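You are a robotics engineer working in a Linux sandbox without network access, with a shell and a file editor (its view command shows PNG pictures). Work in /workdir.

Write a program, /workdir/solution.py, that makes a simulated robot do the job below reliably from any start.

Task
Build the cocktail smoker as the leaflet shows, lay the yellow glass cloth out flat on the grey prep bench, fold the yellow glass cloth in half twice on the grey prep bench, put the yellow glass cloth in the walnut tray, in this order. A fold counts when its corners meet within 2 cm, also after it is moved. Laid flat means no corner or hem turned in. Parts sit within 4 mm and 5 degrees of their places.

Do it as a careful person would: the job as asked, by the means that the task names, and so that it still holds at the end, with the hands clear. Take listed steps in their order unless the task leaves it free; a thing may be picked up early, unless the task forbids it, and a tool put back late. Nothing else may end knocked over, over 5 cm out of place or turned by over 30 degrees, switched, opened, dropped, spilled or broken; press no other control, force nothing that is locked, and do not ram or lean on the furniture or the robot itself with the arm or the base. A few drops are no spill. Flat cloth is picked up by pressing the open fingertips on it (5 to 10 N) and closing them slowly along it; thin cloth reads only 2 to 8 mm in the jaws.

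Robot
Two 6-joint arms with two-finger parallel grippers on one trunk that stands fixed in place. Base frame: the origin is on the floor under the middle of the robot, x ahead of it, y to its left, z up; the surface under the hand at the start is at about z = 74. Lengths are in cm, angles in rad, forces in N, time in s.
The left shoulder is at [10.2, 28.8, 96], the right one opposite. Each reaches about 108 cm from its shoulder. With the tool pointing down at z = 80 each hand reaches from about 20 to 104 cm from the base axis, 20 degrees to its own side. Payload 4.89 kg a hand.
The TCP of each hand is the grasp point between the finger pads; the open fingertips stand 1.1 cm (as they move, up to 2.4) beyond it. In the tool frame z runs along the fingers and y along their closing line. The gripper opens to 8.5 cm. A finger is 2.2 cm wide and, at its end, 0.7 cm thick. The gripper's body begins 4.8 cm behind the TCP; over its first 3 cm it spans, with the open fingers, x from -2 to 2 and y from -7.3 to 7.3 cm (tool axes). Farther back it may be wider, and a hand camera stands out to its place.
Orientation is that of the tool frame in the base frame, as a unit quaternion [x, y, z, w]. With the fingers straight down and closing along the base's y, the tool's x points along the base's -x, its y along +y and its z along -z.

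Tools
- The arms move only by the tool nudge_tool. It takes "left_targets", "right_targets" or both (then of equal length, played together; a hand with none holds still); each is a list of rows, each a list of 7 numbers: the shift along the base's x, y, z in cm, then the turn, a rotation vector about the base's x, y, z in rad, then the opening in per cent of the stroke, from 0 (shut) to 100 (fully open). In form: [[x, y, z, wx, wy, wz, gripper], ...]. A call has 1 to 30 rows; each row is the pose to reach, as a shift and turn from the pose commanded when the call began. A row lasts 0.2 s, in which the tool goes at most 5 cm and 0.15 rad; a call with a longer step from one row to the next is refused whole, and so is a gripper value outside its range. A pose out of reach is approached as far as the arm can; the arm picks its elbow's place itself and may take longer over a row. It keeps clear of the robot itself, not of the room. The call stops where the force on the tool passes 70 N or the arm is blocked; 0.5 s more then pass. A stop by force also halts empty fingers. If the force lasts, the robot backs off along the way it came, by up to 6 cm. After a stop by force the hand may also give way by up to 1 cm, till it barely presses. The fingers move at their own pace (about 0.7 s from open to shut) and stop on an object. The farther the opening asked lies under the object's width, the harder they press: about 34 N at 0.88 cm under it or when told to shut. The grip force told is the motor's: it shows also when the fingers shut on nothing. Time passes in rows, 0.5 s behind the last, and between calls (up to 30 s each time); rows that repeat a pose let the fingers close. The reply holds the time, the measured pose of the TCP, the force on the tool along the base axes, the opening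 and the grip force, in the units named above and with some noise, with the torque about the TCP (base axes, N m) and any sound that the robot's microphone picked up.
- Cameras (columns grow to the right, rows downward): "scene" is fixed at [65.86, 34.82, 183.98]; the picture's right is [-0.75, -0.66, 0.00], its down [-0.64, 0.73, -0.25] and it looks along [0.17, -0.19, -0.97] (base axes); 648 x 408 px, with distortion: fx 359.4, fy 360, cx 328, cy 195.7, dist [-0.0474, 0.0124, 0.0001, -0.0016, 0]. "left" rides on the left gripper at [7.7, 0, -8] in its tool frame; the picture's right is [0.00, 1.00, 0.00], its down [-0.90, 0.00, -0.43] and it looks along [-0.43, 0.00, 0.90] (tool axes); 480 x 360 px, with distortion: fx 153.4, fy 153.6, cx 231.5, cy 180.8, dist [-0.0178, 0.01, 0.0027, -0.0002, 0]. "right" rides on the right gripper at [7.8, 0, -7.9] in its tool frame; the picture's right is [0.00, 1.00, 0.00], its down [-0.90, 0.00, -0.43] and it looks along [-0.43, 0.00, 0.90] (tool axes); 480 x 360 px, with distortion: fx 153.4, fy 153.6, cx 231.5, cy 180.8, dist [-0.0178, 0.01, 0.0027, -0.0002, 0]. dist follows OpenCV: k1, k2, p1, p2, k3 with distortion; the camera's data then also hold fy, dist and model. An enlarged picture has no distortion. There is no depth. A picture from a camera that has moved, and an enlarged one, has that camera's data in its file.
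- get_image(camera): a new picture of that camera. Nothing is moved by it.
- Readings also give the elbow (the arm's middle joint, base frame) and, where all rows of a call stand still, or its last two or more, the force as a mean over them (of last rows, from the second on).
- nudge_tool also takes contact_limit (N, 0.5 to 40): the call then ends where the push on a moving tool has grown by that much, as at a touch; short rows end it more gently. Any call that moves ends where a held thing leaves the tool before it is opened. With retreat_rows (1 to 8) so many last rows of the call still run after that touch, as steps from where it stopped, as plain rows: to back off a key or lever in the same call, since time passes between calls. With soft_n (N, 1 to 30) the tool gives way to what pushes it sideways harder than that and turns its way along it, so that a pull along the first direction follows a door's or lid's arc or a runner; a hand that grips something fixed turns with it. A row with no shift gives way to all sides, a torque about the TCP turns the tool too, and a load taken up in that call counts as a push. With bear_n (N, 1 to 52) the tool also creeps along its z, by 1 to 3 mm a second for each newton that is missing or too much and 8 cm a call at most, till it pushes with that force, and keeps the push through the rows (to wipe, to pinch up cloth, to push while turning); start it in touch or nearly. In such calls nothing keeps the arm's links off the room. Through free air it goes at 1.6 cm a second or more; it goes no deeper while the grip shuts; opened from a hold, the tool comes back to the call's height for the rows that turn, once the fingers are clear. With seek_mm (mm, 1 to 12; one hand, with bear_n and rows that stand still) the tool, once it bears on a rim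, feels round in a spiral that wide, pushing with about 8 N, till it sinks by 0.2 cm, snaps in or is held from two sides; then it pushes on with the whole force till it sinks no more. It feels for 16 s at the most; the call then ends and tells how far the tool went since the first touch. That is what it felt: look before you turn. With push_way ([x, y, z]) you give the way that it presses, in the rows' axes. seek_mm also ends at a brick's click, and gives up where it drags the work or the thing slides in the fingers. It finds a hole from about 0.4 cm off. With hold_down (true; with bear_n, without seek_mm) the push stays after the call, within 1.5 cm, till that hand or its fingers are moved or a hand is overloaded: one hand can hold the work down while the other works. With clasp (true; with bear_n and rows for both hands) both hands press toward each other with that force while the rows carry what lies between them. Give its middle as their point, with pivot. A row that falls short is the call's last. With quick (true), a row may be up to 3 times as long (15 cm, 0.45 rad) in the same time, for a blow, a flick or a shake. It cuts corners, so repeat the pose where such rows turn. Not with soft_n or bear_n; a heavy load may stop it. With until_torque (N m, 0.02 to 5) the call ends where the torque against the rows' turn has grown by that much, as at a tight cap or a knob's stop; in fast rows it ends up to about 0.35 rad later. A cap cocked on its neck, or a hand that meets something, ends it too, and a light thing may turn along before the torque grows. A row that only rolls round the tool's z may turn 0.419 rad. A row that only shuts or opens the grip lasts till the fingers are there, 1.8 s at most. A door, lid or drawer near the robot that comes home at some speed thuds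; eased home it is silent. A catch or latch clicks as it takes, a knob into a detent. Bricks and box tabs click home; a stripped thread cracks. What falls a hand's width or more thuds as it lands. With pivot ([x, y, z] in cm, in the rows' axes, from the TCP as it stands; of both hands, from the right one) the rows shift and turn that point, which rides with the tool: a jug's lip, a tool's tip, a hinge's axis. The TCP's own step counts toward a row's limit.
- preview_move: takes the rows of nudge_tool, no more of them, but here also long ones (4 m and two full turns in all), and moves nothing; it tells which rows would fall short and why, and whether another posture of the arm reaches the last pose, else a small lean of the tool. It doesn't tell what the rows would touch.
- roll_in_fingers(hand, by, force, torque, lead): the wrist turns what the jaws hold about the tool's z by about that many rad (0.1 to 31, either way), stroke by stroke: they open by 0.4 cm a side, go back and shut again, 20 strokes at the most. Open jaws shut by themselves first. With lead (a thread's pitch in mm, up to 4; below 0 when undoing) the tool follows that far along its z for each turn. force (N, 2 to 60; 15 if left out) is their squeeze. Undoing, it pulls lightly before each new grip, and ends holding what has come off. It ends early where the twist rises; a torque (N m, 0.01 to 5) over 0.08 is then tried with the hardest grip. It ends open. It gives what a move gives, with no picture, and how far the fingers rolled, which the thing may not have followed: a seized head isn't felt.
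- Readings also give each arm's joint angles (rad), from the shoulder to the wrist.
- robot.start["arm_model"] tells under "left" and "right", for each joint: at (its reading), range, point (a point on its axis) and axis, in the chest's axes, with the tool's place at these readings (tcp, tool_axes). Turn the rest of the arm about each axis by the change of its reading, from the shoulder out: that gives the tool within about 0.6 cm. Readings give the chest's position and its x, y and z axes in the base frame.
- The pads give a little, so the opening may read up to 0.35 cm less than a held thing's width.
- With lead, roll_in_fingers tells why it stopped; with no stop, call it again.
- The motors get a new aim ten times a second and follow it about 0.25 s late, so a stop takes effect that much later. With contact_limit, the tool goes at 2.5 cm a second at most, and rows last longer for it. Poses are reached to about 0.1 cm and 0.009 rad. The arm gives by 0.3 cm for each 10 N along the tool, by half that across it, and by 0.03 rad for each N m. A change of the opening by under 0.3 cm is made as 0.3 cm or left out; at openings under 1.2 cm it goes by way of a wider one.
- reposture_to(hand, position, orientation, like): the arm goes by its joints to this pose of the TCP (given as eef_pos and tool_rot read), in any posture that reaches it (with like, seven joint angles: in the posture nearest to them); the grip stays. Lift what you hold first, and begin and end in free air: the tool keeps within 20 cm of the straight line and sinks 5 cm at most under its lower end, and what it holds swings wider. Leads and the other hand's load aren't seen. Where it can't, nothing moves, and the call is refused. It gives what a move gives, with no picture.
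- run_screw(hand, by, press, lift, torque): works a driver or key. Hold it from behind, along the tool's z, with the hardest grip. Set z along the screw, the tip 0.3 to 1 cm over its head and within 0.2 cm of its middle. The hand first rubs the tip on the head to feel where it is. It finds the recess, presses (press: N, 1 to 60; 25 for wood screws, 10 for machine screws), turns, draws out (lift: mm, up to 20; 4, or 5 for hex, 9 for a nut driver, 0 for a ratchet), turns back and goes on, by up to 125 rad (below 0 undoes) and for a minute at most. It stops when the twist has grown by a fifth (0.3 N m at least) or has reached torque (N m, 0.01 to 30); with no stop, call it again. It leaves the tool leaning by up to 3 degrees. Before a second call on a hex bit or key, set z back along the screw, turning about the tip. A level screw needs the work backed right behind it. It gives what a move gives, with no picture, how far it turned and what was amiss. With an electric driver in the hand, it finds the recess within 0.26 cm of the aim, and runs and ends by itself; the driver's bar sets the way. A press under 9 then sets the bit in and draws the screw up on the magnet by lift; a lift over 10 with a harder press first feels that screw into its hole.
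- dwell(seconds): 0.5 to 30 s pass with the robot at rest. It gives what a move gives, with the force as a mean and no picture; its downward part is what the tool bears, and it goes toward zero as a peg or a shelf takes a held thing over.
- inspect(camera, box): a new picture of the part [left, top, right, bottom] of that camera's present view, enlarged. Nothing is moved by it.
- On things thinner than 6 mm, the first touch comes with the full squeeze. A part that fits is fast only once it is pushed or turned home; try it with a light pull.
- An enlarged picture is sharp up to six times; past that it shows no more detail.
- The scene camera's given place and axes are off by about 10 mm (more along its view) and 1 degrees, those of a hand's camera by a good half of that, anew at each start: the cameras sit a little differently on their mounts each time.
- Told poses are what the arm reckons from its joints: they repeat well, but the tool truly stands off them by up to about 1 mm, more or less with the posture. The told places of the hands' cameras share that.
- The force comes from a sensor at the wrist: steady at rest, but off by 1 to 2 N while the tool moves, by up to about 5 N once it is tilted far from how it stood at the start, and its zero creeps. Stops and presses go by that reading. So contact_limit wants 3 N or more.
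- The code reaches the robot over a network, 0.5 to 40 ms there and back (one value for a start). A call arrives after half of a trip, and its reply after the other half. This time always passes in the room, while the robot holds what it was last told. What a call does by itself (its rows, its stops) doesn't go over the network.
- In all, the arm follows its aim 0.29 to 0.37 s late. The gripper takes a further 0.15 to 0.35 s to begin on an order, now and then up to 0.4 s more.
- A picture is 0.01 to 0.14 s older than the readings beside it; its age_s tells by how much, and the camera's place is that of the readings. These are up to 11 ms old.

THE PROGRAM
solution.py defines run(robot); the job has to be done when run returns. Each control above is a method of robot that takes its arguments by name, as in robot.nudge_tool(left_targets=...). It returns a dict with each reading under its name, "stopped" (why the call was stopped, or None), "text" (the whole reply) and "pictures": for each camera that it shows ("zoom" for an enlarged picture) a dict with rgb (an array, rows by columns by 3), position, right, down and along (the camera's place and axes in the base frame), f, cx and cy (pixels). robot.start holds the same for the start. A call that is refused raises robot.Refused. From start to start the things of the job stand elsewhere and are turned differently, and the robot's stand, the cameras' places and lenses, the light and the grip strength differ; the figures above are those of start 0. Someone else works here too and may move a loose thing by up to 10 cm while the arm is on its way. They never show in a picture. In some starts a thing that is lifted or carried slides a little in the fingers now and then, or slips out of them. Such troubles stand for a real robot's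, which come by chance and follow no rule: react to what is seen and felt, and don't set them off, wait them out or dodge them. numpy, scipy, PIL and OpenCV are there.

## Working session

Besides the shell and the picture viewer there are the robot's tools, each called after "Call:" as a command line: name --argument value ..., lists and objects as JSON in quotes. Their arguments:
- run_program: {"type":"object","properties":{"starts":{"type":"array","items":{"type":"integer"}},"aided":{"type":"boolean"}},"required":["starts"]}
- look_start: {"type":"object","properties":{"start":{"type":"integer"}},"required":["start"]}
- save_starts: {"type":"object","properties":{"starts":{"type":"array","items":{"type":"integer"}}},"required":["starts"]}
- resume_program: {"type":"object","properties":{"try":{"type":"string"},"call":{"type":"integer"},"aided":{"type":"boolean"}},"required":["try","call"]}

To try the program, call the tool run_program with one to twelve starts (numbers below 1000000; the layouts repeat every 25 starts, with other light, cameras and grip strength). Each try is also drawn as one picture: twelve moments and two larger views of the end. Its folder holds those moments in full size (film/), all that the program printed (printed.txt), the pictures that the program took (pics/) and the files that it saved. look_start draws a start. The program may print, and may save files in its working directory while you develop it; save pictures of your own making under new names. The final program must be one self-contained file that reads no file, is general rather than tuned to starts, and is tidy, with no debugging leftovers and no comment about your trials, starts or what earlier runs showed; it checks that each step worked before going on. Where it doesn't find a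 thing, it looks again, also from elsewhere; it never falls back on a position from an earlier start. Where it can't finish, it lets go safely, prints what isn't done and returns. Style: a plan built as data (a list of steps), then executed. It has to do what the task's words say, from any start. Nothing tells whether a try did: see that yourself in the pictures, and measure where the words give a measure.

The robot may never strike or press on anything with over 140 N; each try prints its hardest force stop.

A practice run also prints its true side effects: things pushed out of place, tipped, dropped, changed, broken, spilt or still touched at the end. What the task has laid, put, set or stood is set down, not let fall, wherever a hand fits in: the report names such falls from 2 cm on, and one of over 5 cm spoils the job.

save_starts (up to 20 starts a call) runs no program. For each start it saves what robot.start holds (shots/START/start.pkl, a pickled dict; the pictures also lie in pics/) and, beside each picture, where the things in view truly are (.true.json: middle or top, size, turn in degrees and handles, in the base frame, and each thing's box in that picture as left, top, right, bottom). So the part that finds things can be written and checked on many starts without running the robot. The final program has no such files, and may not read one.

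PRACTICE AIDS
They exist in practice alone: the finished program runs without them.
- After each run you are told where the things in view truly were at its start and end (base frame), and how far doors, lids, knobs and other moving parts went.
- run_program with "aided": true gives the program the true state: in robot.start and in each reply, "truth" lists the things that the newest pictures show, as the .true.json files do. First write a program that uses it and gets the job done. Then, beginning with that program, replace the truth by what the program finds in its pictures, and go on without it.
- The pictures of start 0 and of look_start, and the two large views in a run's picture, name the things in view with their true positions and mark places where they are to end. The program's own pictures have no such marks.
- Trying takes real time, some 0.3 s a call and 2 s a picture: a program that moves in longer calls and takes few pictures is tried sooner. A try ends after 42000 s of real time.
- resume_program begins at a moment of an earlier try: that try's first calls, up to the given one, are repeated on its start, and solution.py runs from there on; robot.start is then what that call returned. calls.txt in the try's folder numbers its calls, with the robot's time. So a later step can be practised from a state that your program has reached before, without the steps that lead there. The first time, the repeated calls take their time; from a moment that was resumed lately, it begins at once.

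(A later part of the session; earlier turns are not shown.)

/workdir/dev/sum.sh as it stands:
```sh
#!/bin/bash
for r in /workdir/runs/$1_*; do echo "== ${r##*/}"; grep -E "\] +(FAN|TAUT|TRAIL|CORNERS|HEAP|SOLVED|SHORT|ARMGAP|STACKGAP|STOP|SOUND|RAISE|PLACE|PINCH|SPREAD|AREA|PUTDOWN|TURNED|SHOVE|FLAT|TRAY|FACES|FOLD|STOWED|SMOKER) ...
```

Call:
run_program --starts '[2301,2302,2304,2305,2308,2310,2313,2316,2317,2319,2320,2324]' --aided true

```text
start 2301: the program ran to its end; ended at 1053 s after 418 calls; force stops 0; side effects: none; picture: runs/093_start2301/film.png
truly, at the start (base frame, cm): serving slate middle [66.4, 44.3, 75.1], turned 167.0 degrees; small rocks glass middle [85.7, 58.8, 77.8], turned 95.0 degrees; oak smoker top middle [90.9, 35.4, 77.0], turned -159.0 degrees; steel burner cup middle [80.4, 49.0, 76.2], turned -144.0 degrees; dark smoker lid middle [80.7, 42.1, 75.9], turned 68.0 degrees; yellow glass cloth middle [81.9, 8.7, 76.0], its own corners [[84.1, 0.0, 74.1], [72.7, 7.8, 74.4], [70.1, 4.4, 74.4], [95.0, 12.1, 74.1]], 34% lying open; grey prep bench top [96.8, 12.3, 74.0], turned -90.0 degrees; cloth tray top [76.2, -19.1, 74.6], turned -80.0 degrees; walnut tray middle [76.2, -19.1, 75.3], turned -80.0 degrees; smoker board middle [86.8, 44.8, 74.4], turned -90.0 degrees
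truly, at the end (base frame, cm): serving slate middle [66.4, 44.3, 75.1], turned 167.0 degrees; small rocks glass middle [66.4, 44.2, 79.2], turned 95.0 degrees; oak smoker top middle [66.4, 44.2, 84.2], turned -159.0 degrees; dark smoker lid middle [66.6, 44.2, 87.3], turned 53.0 degrees; yellow glass cloth middle [82.9, 18.1, 74.7], its own corners [[60.4, 23.7, 74.8], [98.1, 25.5, 74.1], [99.3, 3.1, 78.3], [79.9, 18.8, 74.1]], 47% lying open; grey prep bench top [96.8, 12.3, 74.0], turned -90.0 degrees; cloth tray top [76.2, -19.1, 74.6], turned -80.0 degrees; small white bowl middle [65.3, -52.2, 75.4], turned 180.0 degrees; walnut tray middle [76.2, -19.1, 75.3], turned -80.0 degrees; smoker board middle [86.8, 44.8, 74.4], turned -90.0 degrees; cedar block middle [78.3, -59.2, 78.9], turned -90.0 degrees
The job is done.

start 2302: the program ran to its end; ended at 490 s after 228 calls; force stops 0; side effects: none; picture: runs/093_start2302/film.png
truly, at the start (base frame, cm): serving slate middle [64.6, 37.2, 75.1], turned -105.0 degrees; small rocks glass middle [96.2, 48.8, 78.3], turned -103.0 degrees; oak smoker top middle [88.6, 38.9, 77.0], turned 175.0 degrees; steel burner cup middle [81.3, 53.7, 76.2], turned 76.0 degrees; dark smoker lid middle [80.4, 35.3, 75.9], turned -79.0 degrees; yellow glass cloth middle [81.9, 8.7, 76.0], its own corners [[84.1, 0.0, 74.1], [72.7, 7.8, 74.4], [70.1, 4.4, 74.4], [95.0, 12.1, 74.1]], 34% lying open; grey prep bench top [96.8, 12.3, 74.0], turned -90.0 degrees; cloth tray top [79.3, -30.8, 74.6], turned -90.0 degrees; smoker board middle [84.8, 44.1, 74.4], turned -95.0 degrees
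truly, at the end (base frame, cm): serving slate middle [64.6, 37.2, 75.1], turned -105.0 degrees; small rocks glass middle [64.6, 37.2, 79.2], turned -104.0 degrees; oak smoker top middle [64.6, 37.3, 84.2], turned 174.0 degrees; dark smoker lid middle [64.6, 37.3, 87.3], turned -79.0 degrees; yellow glass cloth middle [77.7, 10.6, 74.2], its own corners [[57.0, -1.4, 74.1], [96.2, -4.0, 74.2], [97.1, 23.1, 74.2], [60.4, 22.7, 74.1]], 97% lying open; grey prep bench top [96.8, 12.3, 74.0], turned -90.0 degrees; cloth tray top [79.3, -30.8, 74.6], turned -90.0 degrees; small white bowl middle [65.3, -52.2, 75.4], turned 180.0 degrees; walnut tray middle [79.3, -30.8, 75.3], turned -90.0 degrees; smoker board middle [84.8, 44.1, 74.4], turned -95.0 degrees; cedar block middle [78.3, -59.2, 78.9], turned -90.0 degrees
The job is done.

start 2304: the program ran to its end; ended at 645 s after 275 calls; force stops 0; side effects: none; picture: runs/093_start2304/film.png
truly, at the start (base frame, cm): serving slate middle [65.4, 30.4, 75.1], turned 33.0 degrees; small rocks glass middle [93.4, 38.5, 78.7], turned 74.0 degrees; oak smoker top middle [96.1, 25.8, 76.7], turned 45.0 degrees; steel burner cup middle [82.5, 40.6, 76.2], turned 174.0 degrees; dark smoker lid middle [77.6, 27.8, 75.6], turned -9.0 degrees; yellow glass cloth middle [81.9, -1.3, 76.0], its own corners [[84.1, -10.0, 74.1], [72.7, -2.2, 74.4], [70.1, -5.6, 74.4], [95.0, 2.1, 74.1]], 34% lying open; grey prep bench top [96.8, 2.3, 74.0], turned -90.0 degrees; cloth tray top [77.4, -28.6, 74.6], turned -82.0 degrees; smoker board middle [87.1, 35.7, 74.4], turned -96.0 degrees; walnut tray middle [77.4, -28.6, 75.3], turned -82.0 degrees
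truly, at the end (base frame, cm): serving slate middle [65.4, 30.4, 75.1], turned 33.0 degrees; small rocks glass middle [65.4, 30.5, 79.2], turned 74.0 degrees; oak smoker top middle [65.4, 30.5, 84.2], turned 59.0 degrees; dark smoker lid middle [65.4, 30.6, 87.3], turned -9.0 degrees; yellow glass cloth middle [81.2, 0.2, 74.3], its own corners [[61.6, 13.2, 75.5], [94.1, 11.9, 75.5], [95.6, -11.0, 78.3], [62.3, -13.8, 74.1]], 89% lying open; grey prep bench top [96.8, 2.3, 74.0], turned -90.0 degrees; cloth tray top [77.4, -28.6, 74.6], turned -82.0 degrees; walnut tray middle [77.4, -28.6, 75.3], turned -82.0 degrees; smoker board middle [87.1, 35.7, 74.4], turned -95.0 degrees; small white bowl middle [65.3, -62.2, 75.4], turned 180.0 degrees
The job is done.

start 2305: the program ran to its end; ended at 905 s after 372 calls; force stops 0; side effects: none; picture: runs/093_start2305/film.png
truly, at the start (base frame, cm): serving slate middle [66.8, 45.9, 75.1], turned -16.0 degrees; small rocks glass middle [88.9, 48.5, 78.7], turned -53.0 degrees; oak smoker top middle [95.8, 37.4, 76.7], turned -62.0 degrees; steel burner cup middle [79.6, 45.6, 76.2], turned -107.0 degrees; dark smoker lid middle [85.6, 35.7, 75.9], turned 155.0 degrees; yellow glass cloth middle [81.9, 8.7, 76.0], its own corners [[84.1, 0.0, 74.1], [72.7, 7.8, 74.4], [70.1, 4.4, 74.4], [95.0, 12.1, 74.1]], 34% lying open; grey prep bench top [96.8, 12.3, 74.0], turned -90.0 degrees; cloth tray top [74.5, -30.6, 74.6], turned -93.0 degrees; walnut tray middle [74.5, -30.6, 75.3], turned -93.0 degrees; smoker board middle [86.0, 43.8, 74.4], turned -93.0 degrees
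truly, at the end (base frame, cm): serving slate middle [66.8, 45.9, 75.1], turned -16.0 degrees; small rocks glass middle [66.8, 45.9, 79.2], turned -53.0 degrees; oak smoker top middle [66.8, 45.9, 84.2], turned -60.0 degrees; dark smoker lid middle [66.9, 45.8, 87.3], turned 155.0 degrees; yellow glass cloth middle [82.7, 15.5, 74.5], its own corners [[61.1, 23.5, 76.4], [98.4, 23.2, 74.1], [99.4, -2.1, 74.6], [80.6, 17.7, 74.1]], 54% lying open; grey prep bench top [96.8, 12.3, 74.0], turned -90.0 degrees; cloth tray top [74.5, -30.6, 74.6], turned -93.0 degrees; small white bowl middle [65.3, -52.2, 75.4], turned 180.0 degrees; walnut tray middle [74.5, -30.6, 75.3], turned -93.0 degrees; smoker board middle [86.0, 43.8, 74.4], turned -93.0 degrees; cedar block middle [78.3, -59.2, 78.9], turned -90.0 degrees
The job is done.

start 2308: the program ran to its end; ended at 1056 s after 433 calls; force stops 0; side effects: none; picture: runs/093_start2308/film.png
truly, at the start (base frame, cm): serving slate middle [66.8, 35.5, 75.1], turned 20.0 degrees; small rocks glass middle [95.2, 54.0, 77.8], turned 26.0 degrees; oak smoker top middle [95.3, 35.2, 77.0], turned -61.0 degrees; steel burner cup middle [82.1, 46.2, 76.2], turned 39.0 degrees; dark smoker lid middle [82.3, 31.8, 75.9], turned 37.0 degrees; yellow glass cloth middle [81.9, 3.7, 76.0], its own corners [[84.1, -5.0, 74.1], [72.7, 2.8, 74.4], [70.1, -0.6, 74.4], [95.0, 7.1, 74.1]], 34% lying open; grey prep bench top [96.8, 7.3, 74.0], turned -90.0 degrees; cloth tray top [78.0, -30.0, 74.6], turned -97.0 degrees; walnut tray middle [78.0, -30.0, 75.3], turned -97.0 degrees; smoker board middle [88.7, 38.5, 74.4], turned -86.0 degrees
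truly, at the end (base frame, cm): serving slate middle [66.8, 35.5, 75.1], turned 20.0 degrees; small rocks glass middle [66.8, 35.6, 79.2], turned -114.0 degrees; oak smoker top middle [66.8, 35.5, 84.2], turned -61.0 degrees; dark smoker lid middle [66.9, 35.5, 87.3], turned 37.0 degrees; yellow glass cloth middle [70.6, -1.7, 75.2], its own corners [[73.4, 13.0, 74.1], [64.7, -15.7, 74.3], [59.2, -14.5, 74.1], [64.0, 13.9, 74.1]], 35% lying open; grey prep bench top [96.8, 7.3, 74.0], turned -90.0 degrees; cloth tray top [78.0, -30.0, 74.6], turned -97.0 degrees; walnut tray middle [78.0, -30.0, 75.3], turned -97.0 degrees; small white bowl middle [65.3, -57.2, 75.4], turned 180.0 degrees; smoker board middle [88.7, 38.5, 74.4], turned -86.0 degrees; cedar block middle [78.3, -64.2, 78.9], turned -90.0 degrees
The job is done.

start 2310: the program ran to its end; ended at 1133 s after 460 calls; force stops 0; side effects: none; picture: runs/093_start2310/film.png
truly, at the start (base frame, cm): serving slate middle [67.2, 53.3, 75.1], turned 4.0 degrees; small rocks glass middle [86.1, 63.8, 77.8], turned 22.0 degrees; oak smoker top middle [92.3, 42.7, 77.0], turned -8.0 degrees; steel burner cup middle [82.3, 48.8, 76.2], turned 99.0 degrees; dark smoker lid middle [82.5, 40.6, 75.9], turned -144.0 degrees; yellow glass cloth middle [81.9, 13.7, 76.0], its own corners [[84.1, 5.0, 74.1], [72.7, 12.8, 74.4], [70.1, 9.4, 74.4], [95.0, 17.1, 74.1]], 34% lying open; grey prep bench top [96.8, 17.3, 74.0], turned -90.0 degrees; cloth tray top [77.9, -20.2, 74.6], turned -97.0 degrees; walnut tray middle [77.9, -20.2, 75.3], turned -97.0 degrees
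truly, at the end (base frame, cm): serving slate middle [67.2, 53.3, 75.1], turned 4.0 degrees; small rocks glass middle [67.1, 53.4, 79.2], turned 23.0 degrees; oak smoker top middle [67.2, 53.4, 84.2], turned -9.0 degrees; dark smoker lid middle [67.2, 53.5, 87.3], turned -98.0 degrees; yellow glass cloth middle [79.0, 10.4, 74.2], its own corners [[98.3, -3.3, 75.7], [59.6, -2.6, 74.1], [59.5, 24.2, 74.1], [98.0, 23.3, 74.4]], 99% lying open; grey prep bench top [96.8, 17.3, 74.0], turned -90.0 degrees; cloth tray top [77.9, -20.2, 74.6], turned -97.0 degrees; small white bowl middle [65.3, -47.2, 75.4], turned 180.0 degrees; cedar block middle [78.3, -54.2, 78.9], turned -90.0 degrees; walnut tray middle [77.9, -20.2, 75.3], turned -97.0 degrees; smoker board middle [87.2, 47.0, 74.4], turned -97.0 degrees
The job is done.

start 2313: the program ran to its end; ended at 952 s after 400 calls; force stops 0; side effects: none; picture: runs/093_start2313/film.png
truly, at the start (base frame, cm): serving slate middle [68.5, 44.1, 75.1], turned 103.0 degrees; small rocks glass middle [91.9, 58.7, 78.7], turned 71.0 degrees; oak smoker top middle [93.6, 41.3, 77.0], turned -69.0 degrees; steel burner cup middle [84.0, 52.8, 76.2], turned -170.0 degrees; dark smoker lid middle [83.6, 46.7, 75.9], turned -170.0 degrees; yellow glass cloth middle [81.9, 13.7, 76.0], its own corners [[84.1, 5.0, 74.1], [72.7, 12.8, 74.4], [70.1, 9.4, 74.4], [95.0, 17.1, 74.1]], 34% lying open; grey prep bench top [96.8, 17.3, 74.0], turned -90.0 degrees; cloth tray top [77.3, -23.7, 74.6], turned -81.0 degrees; walnut tray middle [77.3, -23.7, 75.3], turned -81.0 degrees
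truly, at the end (base frame, cm): serving slate middle [68.5, 44.1, 75.1], turned 103.0 degrees; small rocks glass middle [68.5, 44.2, 79.2], turned 71.0 degrees; oak smoker top middle [68.5, 44.1, 84.2], turned -70.0 degrees; dark smoker lid middle [68.6, 44.3, 87.3], turned -170.0 degrees; yellow glass cloth middle [84.4, 5.3, 74.4], its own corners [[63.2, 14.0, 74.8], [97.7, 16.5, 74.1], [89.9, -2.0, 74.1], [70.2, -12.0, 74.1]], 81% lying open; grey prep bench top [96.8, 17.3, 74.0], turned -90.0 degrees; cloth tray top [77.3, -23.7, 74.6], turned -81.0 degrees; small white bowl middle [65.3, -47.2, 75.4], turned 180.0 degrees; cedar block middle [78.3, -54.2, 78.9], turned -90.0 degrees; walnut tray middle [77.3, -23.7, 75.3], turned -81.0 degrees; smoker board middle [89.7, 49.3, 74.4], turned -80.0 degrees
The job is done.

start 2316: the program ran to its end; ended at 1189 s after 467 calls; force stops 0; side effects: none; picture: runs/093_start2316/film.png
truly, at the start (base frame, cm): serving slate middle [68.1, 55.5, 75.1], turned 99.0 degrees; small rocks glass middle [93.3, 62.0, 78.6], turned -43.0 degrees; oak smoker top middle [94.5, 48.8, 77.0], turned -171.0 degrees; steel burner cup middle [81.9, 61.6, 76.2], turned -119.0 degrees; dark smoker lid middle [83.4, 53.4, 75.9], turned -143.0 degrees; yellow glass cloth middle [82.0, 18.7, 76.0], its own corners [[84.1, 10.0, 74.1], [72.7, 17.8, 74.4], [70.1, 14.4, 74.4], [95.0, 22.1, 74.1]], 34% lying open; grey prep bench top [96.8, 22.3, 74.0], turned -90.0 degrees; cloth tray top [75.9, -18.0, 74.6], turned -90.0 degrees; walnut tray middle [75.9, -18.0, 75.3], turned -90.0 degrees
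truly, at the end (base frame, cm): serving slate middle [68.1, 55.5, 75.1], turned 99.0 degrees; small rocks glass middle [68.2, 55.5, 79.2], turned -43.0 degrees; oak smoker top middle [68.1, 55.5, 84.2], turned -171.0 degrees; dark smoker lid middle [68.2, 55.5, 87.3], turned -135.0 degrees; yellow glass cloth middle [78.6, 18.0, 74.5], its own corners [[99.7, 26.3, 74.1], [70.4, 4.3, 74.1], [59.3, 26.6, 74.6], [88.3, 6.8, 75.3]], 57% lying open; grey prep bench top [96.8, 22.3, 74.0], turned -90.0 degrees; cloth tray top [75.9, -18.0, 74.6], turned -90.0 degrees; small white bowl middle [65.3, -42.2, 75.4], turned 180.0 degrees; cedar block middle [78.3, -49.2, 78.9], turned -90.0 degrees; walnut tray middle [75.9, -18.0, 75.3], turned -90.0 degrees; smoker board middle [87.2, 53.4, 74.4], turned -93.0 degrees
The job is done.

start 2317: the program ran to its end; ended at 1202 s after 469 calls; force stops 0; side effects: none; picture: runs/093_start2317/film.png
truly, at the start (base frame, cm): serving slate middle [65.4, 36.7, 75.1], turned -10.0 degrees; small rocks glass middle [88.7, 44.4, 78.7], turned 138.0 degrees; oak smoker top middle [92.3, 27.2, 77.0], turned -26.0 degrees; steel burner cup middle [84.0, 28.7, 76.2], turned 91.0 degrees; dark smoker lid middle [77.2, 28.2, 75.7], turned -27.0 degrees; yellow glass cloth middle [81.9, -1.3, 76.0], its own corners [[84.1, -10.0, 74.1], [72.7, -2.2, 74.4], [70.1, -5.6, 74.4], [95.0, 2.1, 74.1]], 34% lying open; grey prep bench top [96.8, 2.3, 74.0], turned -90.0 degrees; cloth tray top [76.7, -36.9, 74.6], turned -103.0 degrees
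truly, at the end (base frame, cm): serving slate middle [65.4, 36.7, 75.1], turned -10.0 degrees; small rocks glass middle [65.4, 36.6, 79.2], turned 138.0 degrees; oak smoker top middle [65.4, 36.5, 84.2], turned -26.0 degrees; dark smoker lid middle [65.5, 36.5, 87.3], turned -25.0 degrees; yellow glass cloth middle [78.7, 8.2, 74.3], its own corners [[97.6, 21.3, 74.1], [60.8, 20.2, 76.0], [58.9, -0.7, 74.1], [94.1, -2.0, 74.1]], 89% lying open; grey prep bench top [96.8, 2.3, 74.0], turned -90.0 degrees; cloth tray top [76.7, -36.9, 74.6], turned -103.0 degrees; walnut tray middle [76.7, -36.9, 75.3], turned -103.0 degrees; smoker board middle [86.8, 35.6, 74.4], turned -90.0 degrees; small white bowl middle [65.3, -62.2, 75.4], turned 180.0 degrees
The job is done.

start 2319: the program ran to its end; ended at 890 s after 358 calls; force stops 0; side effects: none; picture: runs/093_start2319/film.png
truly, at the start (base frame, cm): serving slate middle [66.2, 24.9, 75.1], turned -59.0 degrees; small rocks glass middle [95.0, 42.2, 78.6], turned 177.0 degrees; oak smoker top middle [90.9, 28.7, 77.0], turned -71.0 degrees; steel burner cup middle [83.5, 42.4, 76.2], turned -28.0 degrees; dark smoker lid middle [79.8, 26.6, 75.9], turned -90.0 degrees; yellow glass cloth middle [81.9, -1.3, 76.0], its own corners [[84.1, -10.0, 74.1], [72.7, -2.2, 74.4], [70.1, -5.6, 74.4], [95.0, 2.1, 74.1]], 34% lying open; grey prep bench top [96.8, 2.3, 74.0], turned -90.0 degrees; cloth tray top [75.6, -33.1, 74.6], turned -97.0 degrees; walnut tray middle [75.6, -33.1, 75.3], turned -97.0 degrees; smoker board middle [86.1, 35.0, 74.4], turned -91.0 degrees
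truly, at the end (base frame, cm): serving slate middle [66.2, 24.9, 75.1], turned -59.0 degrees; small rocks glass middle [66.1, 24.9, 79.2], turned 180.0 degrees; oak smoker top middle [66.1, 24.9, 84.2], turned -71.0 degrees; dark smoker lid middle [66.2, 24.8, 87.3], turned -75.0 degrees; yellow glass cloth middle [80.0, 0.2, 74.4], its own corners [[90.7, -12.6, 74.1], [62.1, -10.6, 74.1], [63.4, 13.0, 74.1], [99.2, 12.6, 74.1]], 84% lying open; grey prep bench top [96.8, 2.3, 74.0], turned -90.0 degrees; cloth tray top [75.6, -33.1, 74.6], turned -97.0 degrees; walnut tray middle [75.6, -33.1, 75.3], turned -97.0 degrees; smoker board middle [86.1, 35.0, 74.4], turned -91.0 degrees; small white bowl middle [65.3, -62.2, 75.4], turned 180.0 degrees
The job is done.

start 2320: the program ran to its end; ended at 1272 s after 485 calls; force stops 0; side effects: none; picture: runs/093_start2320/film.png
truly, at the start (base frame, cm): serving slate middle [65.7, 37.0, 75.1], turned -8.0 degrees; small rocks glass middle [95.0, 39.7, 78.7], turned 35.0 degrees; oak smoker top middle [94.9, 26.3, 76.7], turned -35.0 degrees; steel burner cup middle [81.8, 42.4, 76.2], turned 0.0 degrees; dark smoker lid middle [79.2, 28.4, 75.7], turned -125.0 degrees; yellow glass cloth middle [81.9, -1.3, 76.0], its own corners [[84.1, -10.0, 74.1], [72.7, -2.2, 74.4], [70.1, -5.6, 74.4], [95.0, 2.1, 74.1]], 34% lying open; grey prep bench top [96.8, 2.3, 74.0], turned -90.0 degrees; cloth tray top [78.0, -39.0, 74.6], turned -90.0 degrees; smoker board middle [88.0, 36.4, 74.4], turned -83.0 degrees; walnut tray middle [78.0, -39.0, 75.3], turned -90.0 degrees
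truly, at the end (base frame, cm): serving slate middle [65.7, 37.0, 75.1], turned -8.0 degrees; small rocks glass middle [65.7, 36.9, 79.2], turned 31.0 degrees; oak smoker top middle [65.7, 36.9, 84.2], turned 7.0 degrees; dark smoker lid middle [65.8, 36.9, 87.3], turned -127.0 degrees; yellow glass cloth middle [79.2, 8.3, 74.3], its own corners [[98.3, 20.9, 74.7], [61.4, 22.5, 74.1], [59.3, -2.6, 75.2], [95.3, -4.7, 76.4]], 94% lying open; grey prep bench top [96.8, 2.3, 74.0], turned -90.0 degrees; cloth tray top [78.0, -39.0, 74.6], turned -90.0 degrees; walnut tray middle [78.0, -39.0, 75.3], turned -90.0 degrees; small white bowl middle [65.3, -62.2, 75.4], turned 180.0 degrees; smoker board middle [88.0, 36.4, 74.4], turned -83.0 degrees
The job is done.

start 2324: the program ran to its end; ended at 1109 s after 446 calls; force stops 0; side effects: none; picture: runs/093_start2324/film.png
truly, at the start (base frame, cm): serving slate middle [68.5, 41.9, 75.1], turned 99.0 degrees; small rocks glass middle [95.5, 47.8, 78.7], turned -117.0 degrees; oak smoker top middle [93.2, 36.2, 77.0], turned 144.0 degrees; steel burner cup middle [81.9, 55.7, 75.5], turned -8.0 degrees; dark smoker lid middle [80.6, 35.4, 75.9], turned -139.0 degrees; yellow glass cloth middle [81.9, 8.7, 76.0], its own corners [[84.1, 0.0, 74.1], [72.7, 7.8, 74.4], [70.1, 4.4, 74.4], [95.0, 12.1, 74.1]], 34% lying open; grey prep bench top [96.8, 12.3, 74.0], turned -90.0 degrees; cloth tray top [75.7, -23.4, 74.6], turned -87.0 degrees; walnut tray middle [75.7, -23.4, 75.3], turned -87.0 degrees
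truly, at the end (base frame, cm): serving slate middle [68.5, 41.9, 75.1], turned 99.0 degrees; small rocks glass middle [68.5, 42.0, 79.2], turned -116.0 degrees; oak smoker top middle [68.5, 42.0, 84.2], turned 144.0 degrees; dark smoker lid middle [68.6, 42.1, 87.3], turned -139.0 degrees; yellow glass cloth middle [79.1, 17.4, 74.6], its own corners [[64.3, 31.3, 74.2], [99.7, 22.7, 74.1], [92.8, -0.2, 75.0], [70.6, 27.3, 75.1]], 66% lying open; grey prep bench top [96.8, 12.3, 74.0], turned -90.0 degrees; cloth tray top [75.7, -23.4, 74.6], turned -87.0 degrees; small white bowl middle [65.3, -52.2, 75.4], turned 180.0 degrees; walnut tray middle [75.7, -23.4, 75.3], turned -87.0 degrees; smoker board middle [87.2, 44.1, 74.4], turned -93.0 degrees; cedar block middle [78.3, -59.2, 78.9], turned -90.0 degrees
The job is done.
```

```bash
cd /workdir; dev/sum.sh 093 48
```

```text
== 093_start2301
SMOKER [0. -0.1 4.1]/0 [0. -0.1 9.1]/0 [0.1 -0.1;PLACE 56.69999999999992 [-4.75 35.3 ] [78.95 12.;pr0.36c1@6.7;PD;HEAP 1;pr0.29c0@5.5;TRAIL;CORNERS 4.2:c2@8;pl9.9;TRAIL;CORNERS 1.8:c2@0 3.7:c1@12;pl0.29c2@2.4;TAUT 33.4;SHORT ['left hand out of reach, approached as fa;SPREAD;AREA 423;pr0.29c3@0.8;TRAIL;CORNERS 3.9:c1@9;pl9.9;TRAIL;CORNERS 3.8:c1@11 6.1:c0@1 8.6:c2@1;pl9.9;pl0.32c1@9.1;TAUT 37.1;FAN;CORNERS 1.3:c2@0 2.3:c0@0 6.0:c1@0;pl0.24c2@1.1;TAUT 30.9;SPREAD;AREA 511;pr0.0c1@2.9;RAISE spread ;PD;AREA 510;pr0.0c1@3.7;RAISE spread ;PD;AREA 507;pr9.9;PD;HEAP 0;AREA 507;pr0.32c3@1.8;TRAIL;CORNERS 2.3:c2@0 2.8:c1@0;RAISE take_corner ;RAISE spread ;PD;AREA 328;pr0.29c3@1.5;TRAIL;CORNERS 2.5:c1@0 5.4:c1@6 8.2:c2@1;pl0.24c1@0.9;TAUT 34.5;SHORT ['left hand out of reach, approached as fa;SPREAD;AREA 394;pr0.29c0@1.0;TRAIL;CORNERS ;pl9.9;TRAIL;CORNERS 6.6:c2@9 10.8:c2@1;pl9.9;pl0.29c2@1.5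;TAUT 41.0;FAN;CORNERS 1.3:c1@1 4.7:c3@2 8.3:c2@6;pl0.29c1@1.8;TAUT 32.1;SHORT ['left hand out of reach, approached as fa;SPREAD;AREA 470;pr0.36c0@1.6;TRAIL;CORNERS 2.8:c1@0 7.7:c2@2;pl0.24c1@1.7;TAUT 30.9;SPREAD;AREA 474;PD;
== 093_start2302
SMOKER [0. 0. 4.1]/0 [0. 0.1 9.1]/0 [0. 0.1 11. ;PLACE 56.849999999999916 [-14.29 28.69] [79.1 10;pr0.27c2@0.9;PD;HEAP 0;AREA 170;pr0.27c2@2.7;TRAIL;CORNERS ;pl9.9;TRAIL;CORNERS ;pl9.9;pl9.9;CORNERS ;pl9.9;RAISE spread ;PD;AREA 218;pr0.27c3@2.3;TRAIL;CORNERS 6.7:c2@0 11.0:c2@5;pl9.9;TRAIL;CORNERS 1.6:c2@0 5.0:c0@8 14.2:c2@8;pl0.27c2@2.2;TAUT 28.1;SPREAD;AREA 1038;SOLVED 2 1038 m2.95 [-0.2 -2.8 -3. -0.2 -1. -3.3;pr9.9;PD;HEAP 1;AREA 1037;SOLVED 0 1037 m2.97 [-0.2 -2.8 -3. -0.2 -1. -3.3;PD;
== 093_start2304
SMOKER [0. 0.1 4.1]/0 [0. 0.1 9.1]/0 [0. 0.2 11.;PLACE 56.849999999999916 [-14.65 21.96] [79.1 4.;pr0.29c2@1.1;PD;HEAP 0;AREA 234;pr0.29c3@1.1;TRAIL;CORNERS 5.2:c1@1;pl9.9;TRAIL;CORNERS 2.3:c1@0 5.8:c2@14 5.9:c0@6;pl9.9;pl0.29c1@2.1;TAUT 40.9;FAN;CORNERS 2.4:c0@0 2.6:c2@1 6.9:c1@5;pl0.29c0@0.8;TAUT 20.2;SPREAD;AREA 855;pr0.29c2@1.0;TRAIL;CORNERS 7.2:c3@2 8.7:c0@3;pl9.9;TRAIL;CORNERS 10.0:c0@3;pl9.9;pl0.31c0@3.0;TAUT 41.0;FAN;CORNERS 1.9:c1@0 2.6:c3@0 5.1:c0@6;pl0.23c1@1.7;TAUT 20.4;SPREAD;AREA 957;SOLVED 2 957 m1.20 [-7. -5.8 -0.3 -4.2 -6.2 -7.1;pr9.9;PD;HEAP 1;AREA 957;SOLVED 0 957 m1.21 [-7. -5.8 -0.3 -4.2 -6.2 -7.1;PD;
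== 093_start2305
SMOKER [0. 0. 4.1]/0 [0. 0. 9.1]/0 [0. 0. 11.]/0;PLACE 56.69999999999992 [-14.18 33.95] [78.95 10;pr0.35c1@6.7;PD;HEAP 1;AREA 204;pr0.24c3@6.1;TRAIL;CORNERS 2.1:c1@0;pl0.24c1@1.5;TAUT 31.4;SHORT ['left hand out of reach, approached as fa;SPREAD;AREA 560;pr0.28c0@0.9;TRAIL;CORNERS 9.0:c1@9;pl9.9;TRAIL;CORNERS 8.9:c2@4 13.6:c2@0;pl9.9;pl0.32c2@2.9;TAUT 41.0;FAN;CORNERS 2.0:c1@1 2.8:c3@1 10.0:c2@0;pl0.24c1@0.7;TAUT 31.8;SHORT ['left hand out of reach, approached as fa;SPREAD;AREA 515;pr0.38c0@1.6;TRAIL;CORNERS 3.5:c2@0 5.3:c1@1;pl9.9;TRAIL;CORNERS 4.0:c1@7 4.1:c2@1;pl9.9;pl0.24c2@2.1;TAUT 40.8;FAN;CORNERS 3.7:c1@0 10.9:c2@5 13.4:c2@1;pl0.28c1@1.8;TAUT 31.5;SHORT ['left hand out of reach, approached as fa;SPREAD;AREA 558;pr0.0c0@0.6;RAISE spread ;PD;AREA 559;pr9.9;PD;HEAP 0;AREA 558;pr0.0c0@0.7;RAISE spread ;PD;AREA 559;pr0.0c0@0.8;RAISE spread ;PD;AREA 560;pr0.0c0@1.3;RAISE spread ;PD;AREA 560;pr0.0c0@0.7;RAISE spread ;PD;AREA 559;PD;
== 093_start2308
STOP stopped in row 6 (left hand): the held thin;SMOKER [0. 0.1 4.1]/0 [0. 0. 9.1]/0 [0. 0.1 11. ;PLACE 56.849999999999916 [-16.3 26.96] [79.1 9.8;pr0.26c2@1.0;PD;HEAP 0;AREA 202;pr0.29c3@3.9;TRAIL;CORNERS ;pl9.9;TRAIL;CORNERS 4.4:c0@0;pl9.9;pl0.0c0@2.9;CORNERS ;pl9.9;RAISE spread ;PD;AREA 233;pr0.29c1@8.6;TRAIL;CORNERS ;pl9.9;TRAIL;CORNERS ;pl9.9;pl9.9;CORNERS ;pl9.9;RAISE spread ;PD;AREA 232;pr0.38c0@8.2;TRAIL;CORNERS 2.8:c1@1 6.8:c2@9 7.6:c2@1;pl0.29c1@1.9;TAUT 31.0;SHORT ['left hand out of reach, approached as fa;SPREAD;SHOVE [5. 0.] 0;AREA 524;pr0.29c0@1.0;TRAIL;CORNERS 1.4:c1@8 1.7:c2@0;pl0.32c1@5.8;TAUT 32.0;SHORT ['left hand out of reach, approached as fa;SPREAD;AREA 680;pr9.9;PD;HEAP 1;AREA 682;pr0.29c3@0.9;TRAIL;CORNERS 4.3:c1@3 5.8:c1@7;pl9.9;TRAIL;CORNERS 3.0:c2@10 6.6:c1@3;pl9.9;pl0.38c1@9.2;TAUT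 30.1;FAN;CORNERS 8.5:c1@4;pl0.29c1@2.3;TAUT 34.5;SHORT ['left hand out of reach, approached as fa;SPREAD;AREA 454;pr0.19c2@1.3;STOP stopped in row 16 (right hand): the held th;RAISE trail ;RAISE spread ;PD;AREA 342;pr0.0c2@4.2;RAISE spread ;PD;AREA 354;pr0.06c2@4.7;RAISE spread ;PD;AREA 370;PD;
== 093_start2310
SMOKER [-0.1 0.1 4.1]/0 [0. 0.1 9.1]/0 [-0.1 0.2;PLACE 56.849999999999916 [-6.4 36.5] [79.1 10.75;pr0.2c2@0.8;PD;HEAP 0;AREA 237;pr0.32c2@3.2;TRAIL;CORNERS 4.9:c1@8;pl9.9;TRAIL;CORNERS 2.5:c2@0 3.2:c1@4;pl9.9;pl0.28c2@2.7;TAUT 30.5;FAN;CORNERS 1.1:c1@0 14.6:c2@3;pl0.24c1@2.2;TAUT 33.0;SPREAD;SHOVE [5. 0.] 0;AREA 855;pr0.28c3@1.0;TRAIL;CORNERS 3.2:c1@0;pl9.9;TRAIL;CORNERS 3.5:c1@0 4.8:c2@0 6.1:c1@10;pl9.9;pl0.28c1@7.9;TAUT 31.5;FAN;CORNERS 1.5:c2@1 6.2:c1@12;pl0.24c2@2.3;TAUT 30.9;SHORT ['left hand out of reach, approached as fa;SPREAD;AREA 764;pr0.0c1@4.6;RAISE spread ;PD;AREA 796;pr0.36c0@9.2;TRAIL;CORNERS 4.8:c2@1;pl9.9;TRAIL;CORNERS 3.9:c2@1 5.1:c3@0 6.1:c3@5;pl9.9;pl0.32c2@0.8;TAUT 31.4;FAN;CORNERS 5.7:c2@8 10.0:c2@1;pl0.24c2@5.8;TAUT 27.1;SPREAD;AREA 638;pr9.9;PD;HEAP 1;AREA 638;pr0.28c3@0.9;TRAIL;CORNERS 4.0:c2@1 7.0:c1@11;pl9.9;TRAIL;CORNERS 9.4:c2@1 12.4:c1@11;pl9.9;pl0.28c2@8.8;TAUT 34.1;FAN;CORNERS 2.4:c1@0;pl0.2c1@1.2;TAUT 34.5;SHORT ['left hand out of reach, approached as fa;SPREAD;AREA 530;pr0.28c0@0.9;TRAIL;CORNERS 6.9:c2@12;pl9.9;TRAIL;CORNERS 5.3:c2@9 5.8:c2@1;pl9.9;pl0.4c2@0.8;TAUT 40.9;FAN;CORNERS 3.1:c3@1 4.0:c1@0 9.7:c2@6;pl0.2c3@1.9;TAUT 18.8;SPREAD;AREA 1075;SOLVED 2 1075 m1.01 [-0.8 -1. -0.7 -0.5 -0.4 -1.;PD;
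== 093_start2313
SMOKER [0. 0.1 4.1]/0 [0. 0. 9.1]/0 [0. 0.1 11. ;PLACE 56.849999999999916 [-9.03 35.53] [79.1 10.;pr0.36c1@6.7;PD;HEAP 1;AREA 179;pr0.36c3@8.3;TRAIL;CORNERS ;pl9.9;TRAIL;CORNERS 1.5:c3@0;pl0.22c3@0.4;TAUT 24.7;SPREAD;AREA 407;RAISE take_corner ;RAISE spread ;PD;AREA 408;RAISE take_corner ;RAISE spread ;PD;AREA 408;RAISE take_corner ;RAISE spread ;PD;AREA 408;pr0.0c0@6.8;PD;HEAP 0;AREA 416;pr0.29c1@1.0;TRAIL;CORNERS 0.7:c0@0 3.5:c3@5 3.7:c3@1;pl0.25c0@0.8;TAUT 30.9;SHORT ['left hand out of reach, approached as fa;SPREAD;AREA 784;pr0.0c3@2.8;RAISE spread ;PD;AREA 835;pr0.36c2@9.8;TRAIL;CORNERS ;pl9.9;TRAIL;CORNERS 4.0:c0@1 7.4:c3@6 8.7:c1@1;pl9.9;pl0.29c0@2.2;TAUT 30.7;FAN;CORNERS 5.9:c0@8 8.3:c1@4 11.6:c0@1;pl0.29c0@6.5;TAUT 26.6;SPREAD;AREA 531;pr0.29c2@11.1;TRAIL;CORNERS 8.1:c0@1;pl9.9;TRAIL;CORNERS 6.0:c0@1 8.1:c3@0;pl9.9;pl0.25c0@1.6;TAUT 36.0;FAN;CORNERS 4.4:c1@3 9.6:c0@1;pl0.25c1@4.6;TAUT 24.0;SPREAD;AREA 891;SOLVED 4 891 m2.92 [-4.9 -17.4 -0.4 -7.2 -16.9 -;PD;
== 093_start2316
STOP stopped in row 5 (left hand): the held thin;SMOKER [0.1 0. 4.1]/0 [0. 0. 9.1]/0 [0. 0. 11.]/;PLACE 56.69999999999992 [-3.63 43.4 ] [78.95 13.;pr0.28c2@0.9;PD;HEAP 0;AREA 178;pr0.04c1@2.6;RAISE spread ;PD;AREA 193;pr1.2c0@7.3;TRAIL;CORNERS 8.2:c1@5 9.5:c1@5;pl9.9;TRAIL;CORNERS 5.5:c1@4 7.3:c1@6;pl9.9;pl0.88c2@2.7;TAUT 30.7;FAN;CORNERS 5.6:c2@1 9.6:c1@5;pl0.24c2@2.0;TAUT 34.5;SHORT ['left hand out of reach, approached as fa;ARMGAP (3.2, 'elbow', 'grip');SPREAD;AREA 653;ARMGAP (1.9, 'grip', 'w3');pr0.24c3@1.4;TRAIL;CORNERS 1.8:c1@0 3.2:c2@0;pl0.32c1@1.7;TAUT 34.6;SHORT ['left hand out of reach, approached as fa;ARMGAP (3.4, 'elbow', 'grip');SPREAD;AREA 636;pr0.24c0@0.7;TRAIL;CORNERS 3.8:c2@0 5.6:c1@3;pl9.9;TRAIL;CORNERS 5.0:c2@6 5.7:c2@1 7.2:c3@3;pl9.9;pl0.32c2@1.8;TAUT 34.2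;FAN;CORNERS 2.9:c1@0 11.3:c2@5;pl0.28c1@0.6;TAUT 30.7;SPREAD;AREA 833;pr0.28c0@1.7;PD;ARMGAP (0.5, 'grip', 'cam');HEAP 1;AREA 256;pr0.0c1@2.9;RAISE spread ;PD;AREA 256;pr0.36c0@1.7;TRAIL;CORNERS 9.5:c2@7 9.9:c2@10;pl9.9;TRAIL;CORNERS 3.5:c2@3;pl9.9;pl0.88c2@2.3;TAUT 34.3;FAN;CORNERS 3.6:c1@0 8.2:c2@3;pl0.24c1@1.6;TAUT 27.9;SPREAD;AREA 850;pr0.32c3@1.4;TRAIL;CORNERS 3.0:c1@0;pl0.28c1@2.0;TAUT 34.6;SHORT ['left hand out of reach, approached as fa;ARMGAP (3.1, 'elbow', 'grip');SPREAD;AREA 516;pr0.32c2@0.9;TRAIL;CORNERS 1.9:c0@0;pl0.28c0@1.9;TAUT 34.5;SHORT ['left hand out of reach, approached as fa;SPREAD;AREA 606;PD;
== 093_start2317
SMOKER [0. -0.1 4.1]/0 [0. -0.2 9.1]/0 [0.1 -0.2;PLACE 56.849999999999916 [-22. 24.92] [79.1 7.77;pr0.32c1@6.8;PD;HEAP 1;AREA 202;pr0.23c0@3.9;TRAIL;CORNERS 2.0:c1@6 4.2:c2@1;pl1.25c1@2.3;TAUT 30.2;SHORT ['left hand out of reach, approached as fa;SPREAD;AREA 712;pr0.23c3@2.4;TRAIL;CORNERS 2.6:c1@0;pl0.23c1@2.3;TAUT 34.5;SHORT ['left hand out of reach, approached as fa;SPREAD;AREA 576;pr0.29c0@1.1;TRAIL;CORNERS 6.0:c1@2;pl9.9;TRAIL;CORNERS 6.4:c1@12 7.3:c2@1 10.5:c1@8;pl9.9;pl0.29c2@0.8;TAUT 41.0;FAN;CORNERS 3.7:c1@5 3.9:c2@5 4.2:c3@1;pl0.29c1@3.1;TAUT 31.5;SHORT ['left hand out of reach, approached as fa;SPREAD;AREA 414;pr0.35c0@2.1;TRAIL;CORNERS 4.6:c2@1;pl9.9;TRAIL;CORNERS 4.7:c1@1 6.4:c1@5;pl9.9;pl0.49c1@0.8;TAUT 28.0;FAN;CORNERS 7.0:c2@1 7.5:c1@6 7.8:c1@5;pl1.04c2@1.2;TAUT 34.4;SHORT ['left hand out of reach, approached as fa;SPREAD;AREA 381;pr0.81c3@2.5;PD;HEAP 0;AREA 168;pr0.17c1@3.8;TRAIL;CORNERS ;pl9.9;TRAIL;CORNERS 14.4:c2@4;pl9.9;pl0.35c3@1.3;TAUT 22.9;FAN;CORNERS 6.4:c3@7 12.3:c3@3 15.1:c3@3;pl0.43c3@1.2;TAUT 24.0;SPREAD;AREA 622;pr0.17c1@2.2;TRAIL;CORNERS 4.6:c0@0 6.6:c3@2;pl9.9;TRAIL;CORNERS 2.1:c0@1 4.4:c0@6 4.9:c3@11;pl0.2c0@1.5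;TAUT 28.3;SPREAD;AREA 861;pr0.61c1@0.8;TRAIL;CORNERS ;pl9.9;TRAIL;CORNERS 6.9:c0@0 7.4:c3@6 8.5:c3@5;pl9.9;pl0.41c3@3.1;TAUT 37.7;FAN;CORNERS 1.8:c0@0 2.7:c3@6;pl0.32c0@2.1;TAUT 29.3;SPREAD;AREA 950;SOLVED 3 950 m2.01 [-2.6 -4.3 -3.7 -6.2 -3.5 -7.;PD;
== 093_start2319
SMOKER [-0.1 0. 4.1]/0 [-0.1 0. 9.1]/0 [0. -0.1 ;PLACE 56.849999999999916 [-19.15 16.47] [79.1 -0;pr0.41c1@7.1;PD;HEAP 1;AREA 207;pr0.27c3@5.8;TRAIL;CORNERS ;pl9.9;TRAIL;CORNERS 1.8:c2@0;pl0.2c2@1.7;TAUT 29.4;SHORT ['left hand out of reach, approached as fa;SPREAD;AREA 453;STACKGAP (2.3, 'right', 'grip');STACKGAP (2.3, 'right', 'grip');STACKGAP (2.4, 'right', 'grip');STACKGAP (2.3, 'right', 'grip');pr0.24c0@12.1;STACKGAP (2.3, 'right', 'grip');STACKGAP (2.3, 'right', 'grip');TRAIL;CORNERS 7.1:c2@5;pl9.9;TRAIL;CORNERS 3.2:c3@0 5.9:c2@1;pl9.9;pl0.24c2@0.9;TAUT 31.1;FAN;CORNERS 6.2:c2@1;pl0.31c2@1.2;TAUT 33.4;SHORT ['left hand out of reach, approached as fa;SPREAD;AREA 448;pr0.0c3@4.2;RAISE spread ;PD;AREA 445;pr0.31c3@0.8;TRAIL;CORNERS 4.8:c1@0 5.7:c2@1 5.8:c1@10;pl9.9;TRAIL;CORNERS 2.1:c1@6 4.5:c2@0;pl0.31c0@4.8;TAUT 34.4;SPREAD;AREA 650;pr9.9;PD;HEAP 0;AREA 652;pr1.16c2@0.7;TRAIL;CORNERS 3.0:c0@1 7.6:c3@1;pl0.0c0@5.2;TRAIL;CORNERS 4.0:c0@6 7.8:c3@3 10.0:c3@10;pl9.9;pl0.48c0@4.3;TAUT 40.5;FAN;CORNERS 3.4:c3@0 8.7:c0@5;pl0.24c3@2.2;TAUT 31.7;SHORT ['left hand out of reach, approached as fa;SPREAD;AREA 927;SOLVED 1 927 m1.63 [-10.8 -3.7 -0.7 -3.7 -10.6 -;PD;
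== 093_start2320
SMOKER [0. -0.1 4.1]/0 [0. -0.1 9.1]/0 [0. -0.1 ;PLACE 56.69999999999992 [-25.29 24.71] [78.95 7.;pr0.24c2@0.8;PD;HEAP 0;AREA 184;pr0.36c3@4.5;TRAIL;CORNERS 1.5:c0@0;pl0.28c0@2.2;TAUT 30.7;SHORT ['left hand out of reach, approached as fa;SPREAD;AREA 417;pr0.32c2@4.6;TRAIL;CORNERS 1.6:c0@0;pl0.24c0@2.5;TAUT 34.5;SHORT ['left hand out of reach, approached as fa;SPREAD;AREA 566;pr0.24c1@0.9;TRAIL;CORNERS 1.8:c3@8;pl0.24c3@6.4;TAUT 34.4;SHORT ['left hand out of reach, approached as fa;SPREAD;AREA 420;pr0.28c2@0.9;TRAIL;CORNERS 6.5:c3@8;pl9.9;TRAIL;CORNERS 7.9:c3@6 9.2:c3@1 9.6:c0@1;pl9.9;pl0.41c3@4.5;TAUT 33.3;FAN;CORNERS 2.0:c0@0 8.7:c3@1;pl0.24c0@1.8;TAUT 34.5;SHORT ['left hand out of reach, approached as fa;SPREAD;AREA 487;pr0.24c2@2.4;PD;HEAP 1;AREA 246;pr0.28c3@3.6;TRAIL;CORNERS ;pl9.9;TRAIL;CORNERS ;pl9.9;pl9.9;CORNERS ;pl9.9;RAISE spread ;PD;AREA 239;pr0.28c1@0.6;TRAIL;CORNERS 6.1:c0@4 8.7:c3@0;pl9.9;TRAIL;CORNERS 6.5:c0@3 6.8:c0@1 9.2:c3@6;pl9.9;pl0.36c0@2.8;TAUT 30.7;FAN;CORNERS 8.0:c3@0;pl0.24c3@2.9;TAUT 34.6;SHORT ['left hand out of reach, approached as fa;SPREAD;AREA 609;pr0.28c0@0.7;TRAIL;CORNERS 7.6:c1@1;pl9.9;TRAIL;CORNERS 8.8:c1@1;pl9.9;pl0.41c1@1.9;TAUT 30.5;FAN;CORNERS 6.7:c1@5;pl0.28c2@1.9;TAUT 34.5;SHORT ['left hand out of reach, approached as fa;SPREAD;AREA 414;pr0.24c1@2.6;TRAIL;CORNERS 3.5:c3@7 4.7:c0@1;pl9.9;TRAIL;CORNERS 3.5:c3@3 9.9:c0@1;pl9.9;pl0.28c3@1.4;TAUT 37.0;FAN;CORNERS 4.1:c0@1 6.8:c3@1 10.9:c3@6;pl0.32c0@2.2;TAUT 31.0;SHORT ['left hand out of reach, approached as fa;SPREAD;AREA 1013;SOLVED 4 1013 m1.21 [-2.6 -3.4 -1.5 -2.1 -2.5 -4;PD;
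== 093_start2324
SMOKER [0. 0.1 4.1]/0 [0. 0.1 9.1]/0 [0. 0.1 11.;PLACE 56.849999999999916 [-10.45 33.42] [79.1 10;pr0.27c2@0.8;PD;HEAP 0;AREA 164;pr0.36c2@6.1;TRAIL;CORNERS ;pl9.9;TRAIL;CORNERS 2.4:c1@0;pl9.9;pl0.0c0@2.6;CORNERS 1.9:c1@0;pl0.0c0@2.7;RAISE spread ;PD;AREA 277;pr0.27c1@5.3;TRAIL;CORNERS 4.9:c3@11;pl9.9;TRAIL;CORNERS 2.1:c0@0 4.6:c3@8;pl0.24c0@1.8;TAUT 22.9;SPREAD;AREA 753;pr0.27c2@1.2;TRAIL;CORNERS 2.7:c3@3 11.6:c0@3;pl0.39c3@1.7;TAUT 27.9;SPREAD;AREA 917;SOLVED 3 917 m1.34 [-10.2 -9. -1.6 -0.6 -9.9 -6.;pr0.21c1@2.2;PD;HEAP 1;AREA 265;pr0.24c0@6.3;TRAIL;CORNERS ;pl9.9;TRAIL;CORNERS 3.7:c1@0;pl9.9;pl0.36c2@1.8;TAUT 18.3;FAN;CORNERS 7.9:c1@5 11.1:c1@1 11.4:c2@3;pl0.39c1@3.1;TAUT 15.8;SPREAD;AREA 346;pr0.33c0@1.6;TRAIL;CORNERS 3.6:c2@5 4.3:c2@1;pl9.9;TRAIL;CORNERS 4.4:c1@13 6.6:c2@1;pl9.9;pl0.39c1@8.8;TAUT 32.9;FAN;CORNERS 5.0:c1@1 7.1:c2@11;pl0.36c1@1.8;TAUT 33.1;SHORT ['left hand out of reach, approached as fa;SPREAD;AREA 512;STOP stopped in row 4 (right hand): the held thi;pr0.03c0@10.0;RAISE spread ;PD;pr0.48c0@9.9;TRAIL;CORNERS 4.3:c1@0 5.9:c2@11;pl9.9;TRAIL;CORNERS 3.6:c1@0 5.2:c2@10 7.4:c2@0;pl9.9;pl0.33c1@1.4;TAUT 35.9;FAN;CORNERS 5.6:c1@1 6.0:c2@1;pl0.33c1@1.3;TAUT 34.3;SHORT ['left hand out of reach, approached as fa;SPREAD;AREA 705;PD;
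```

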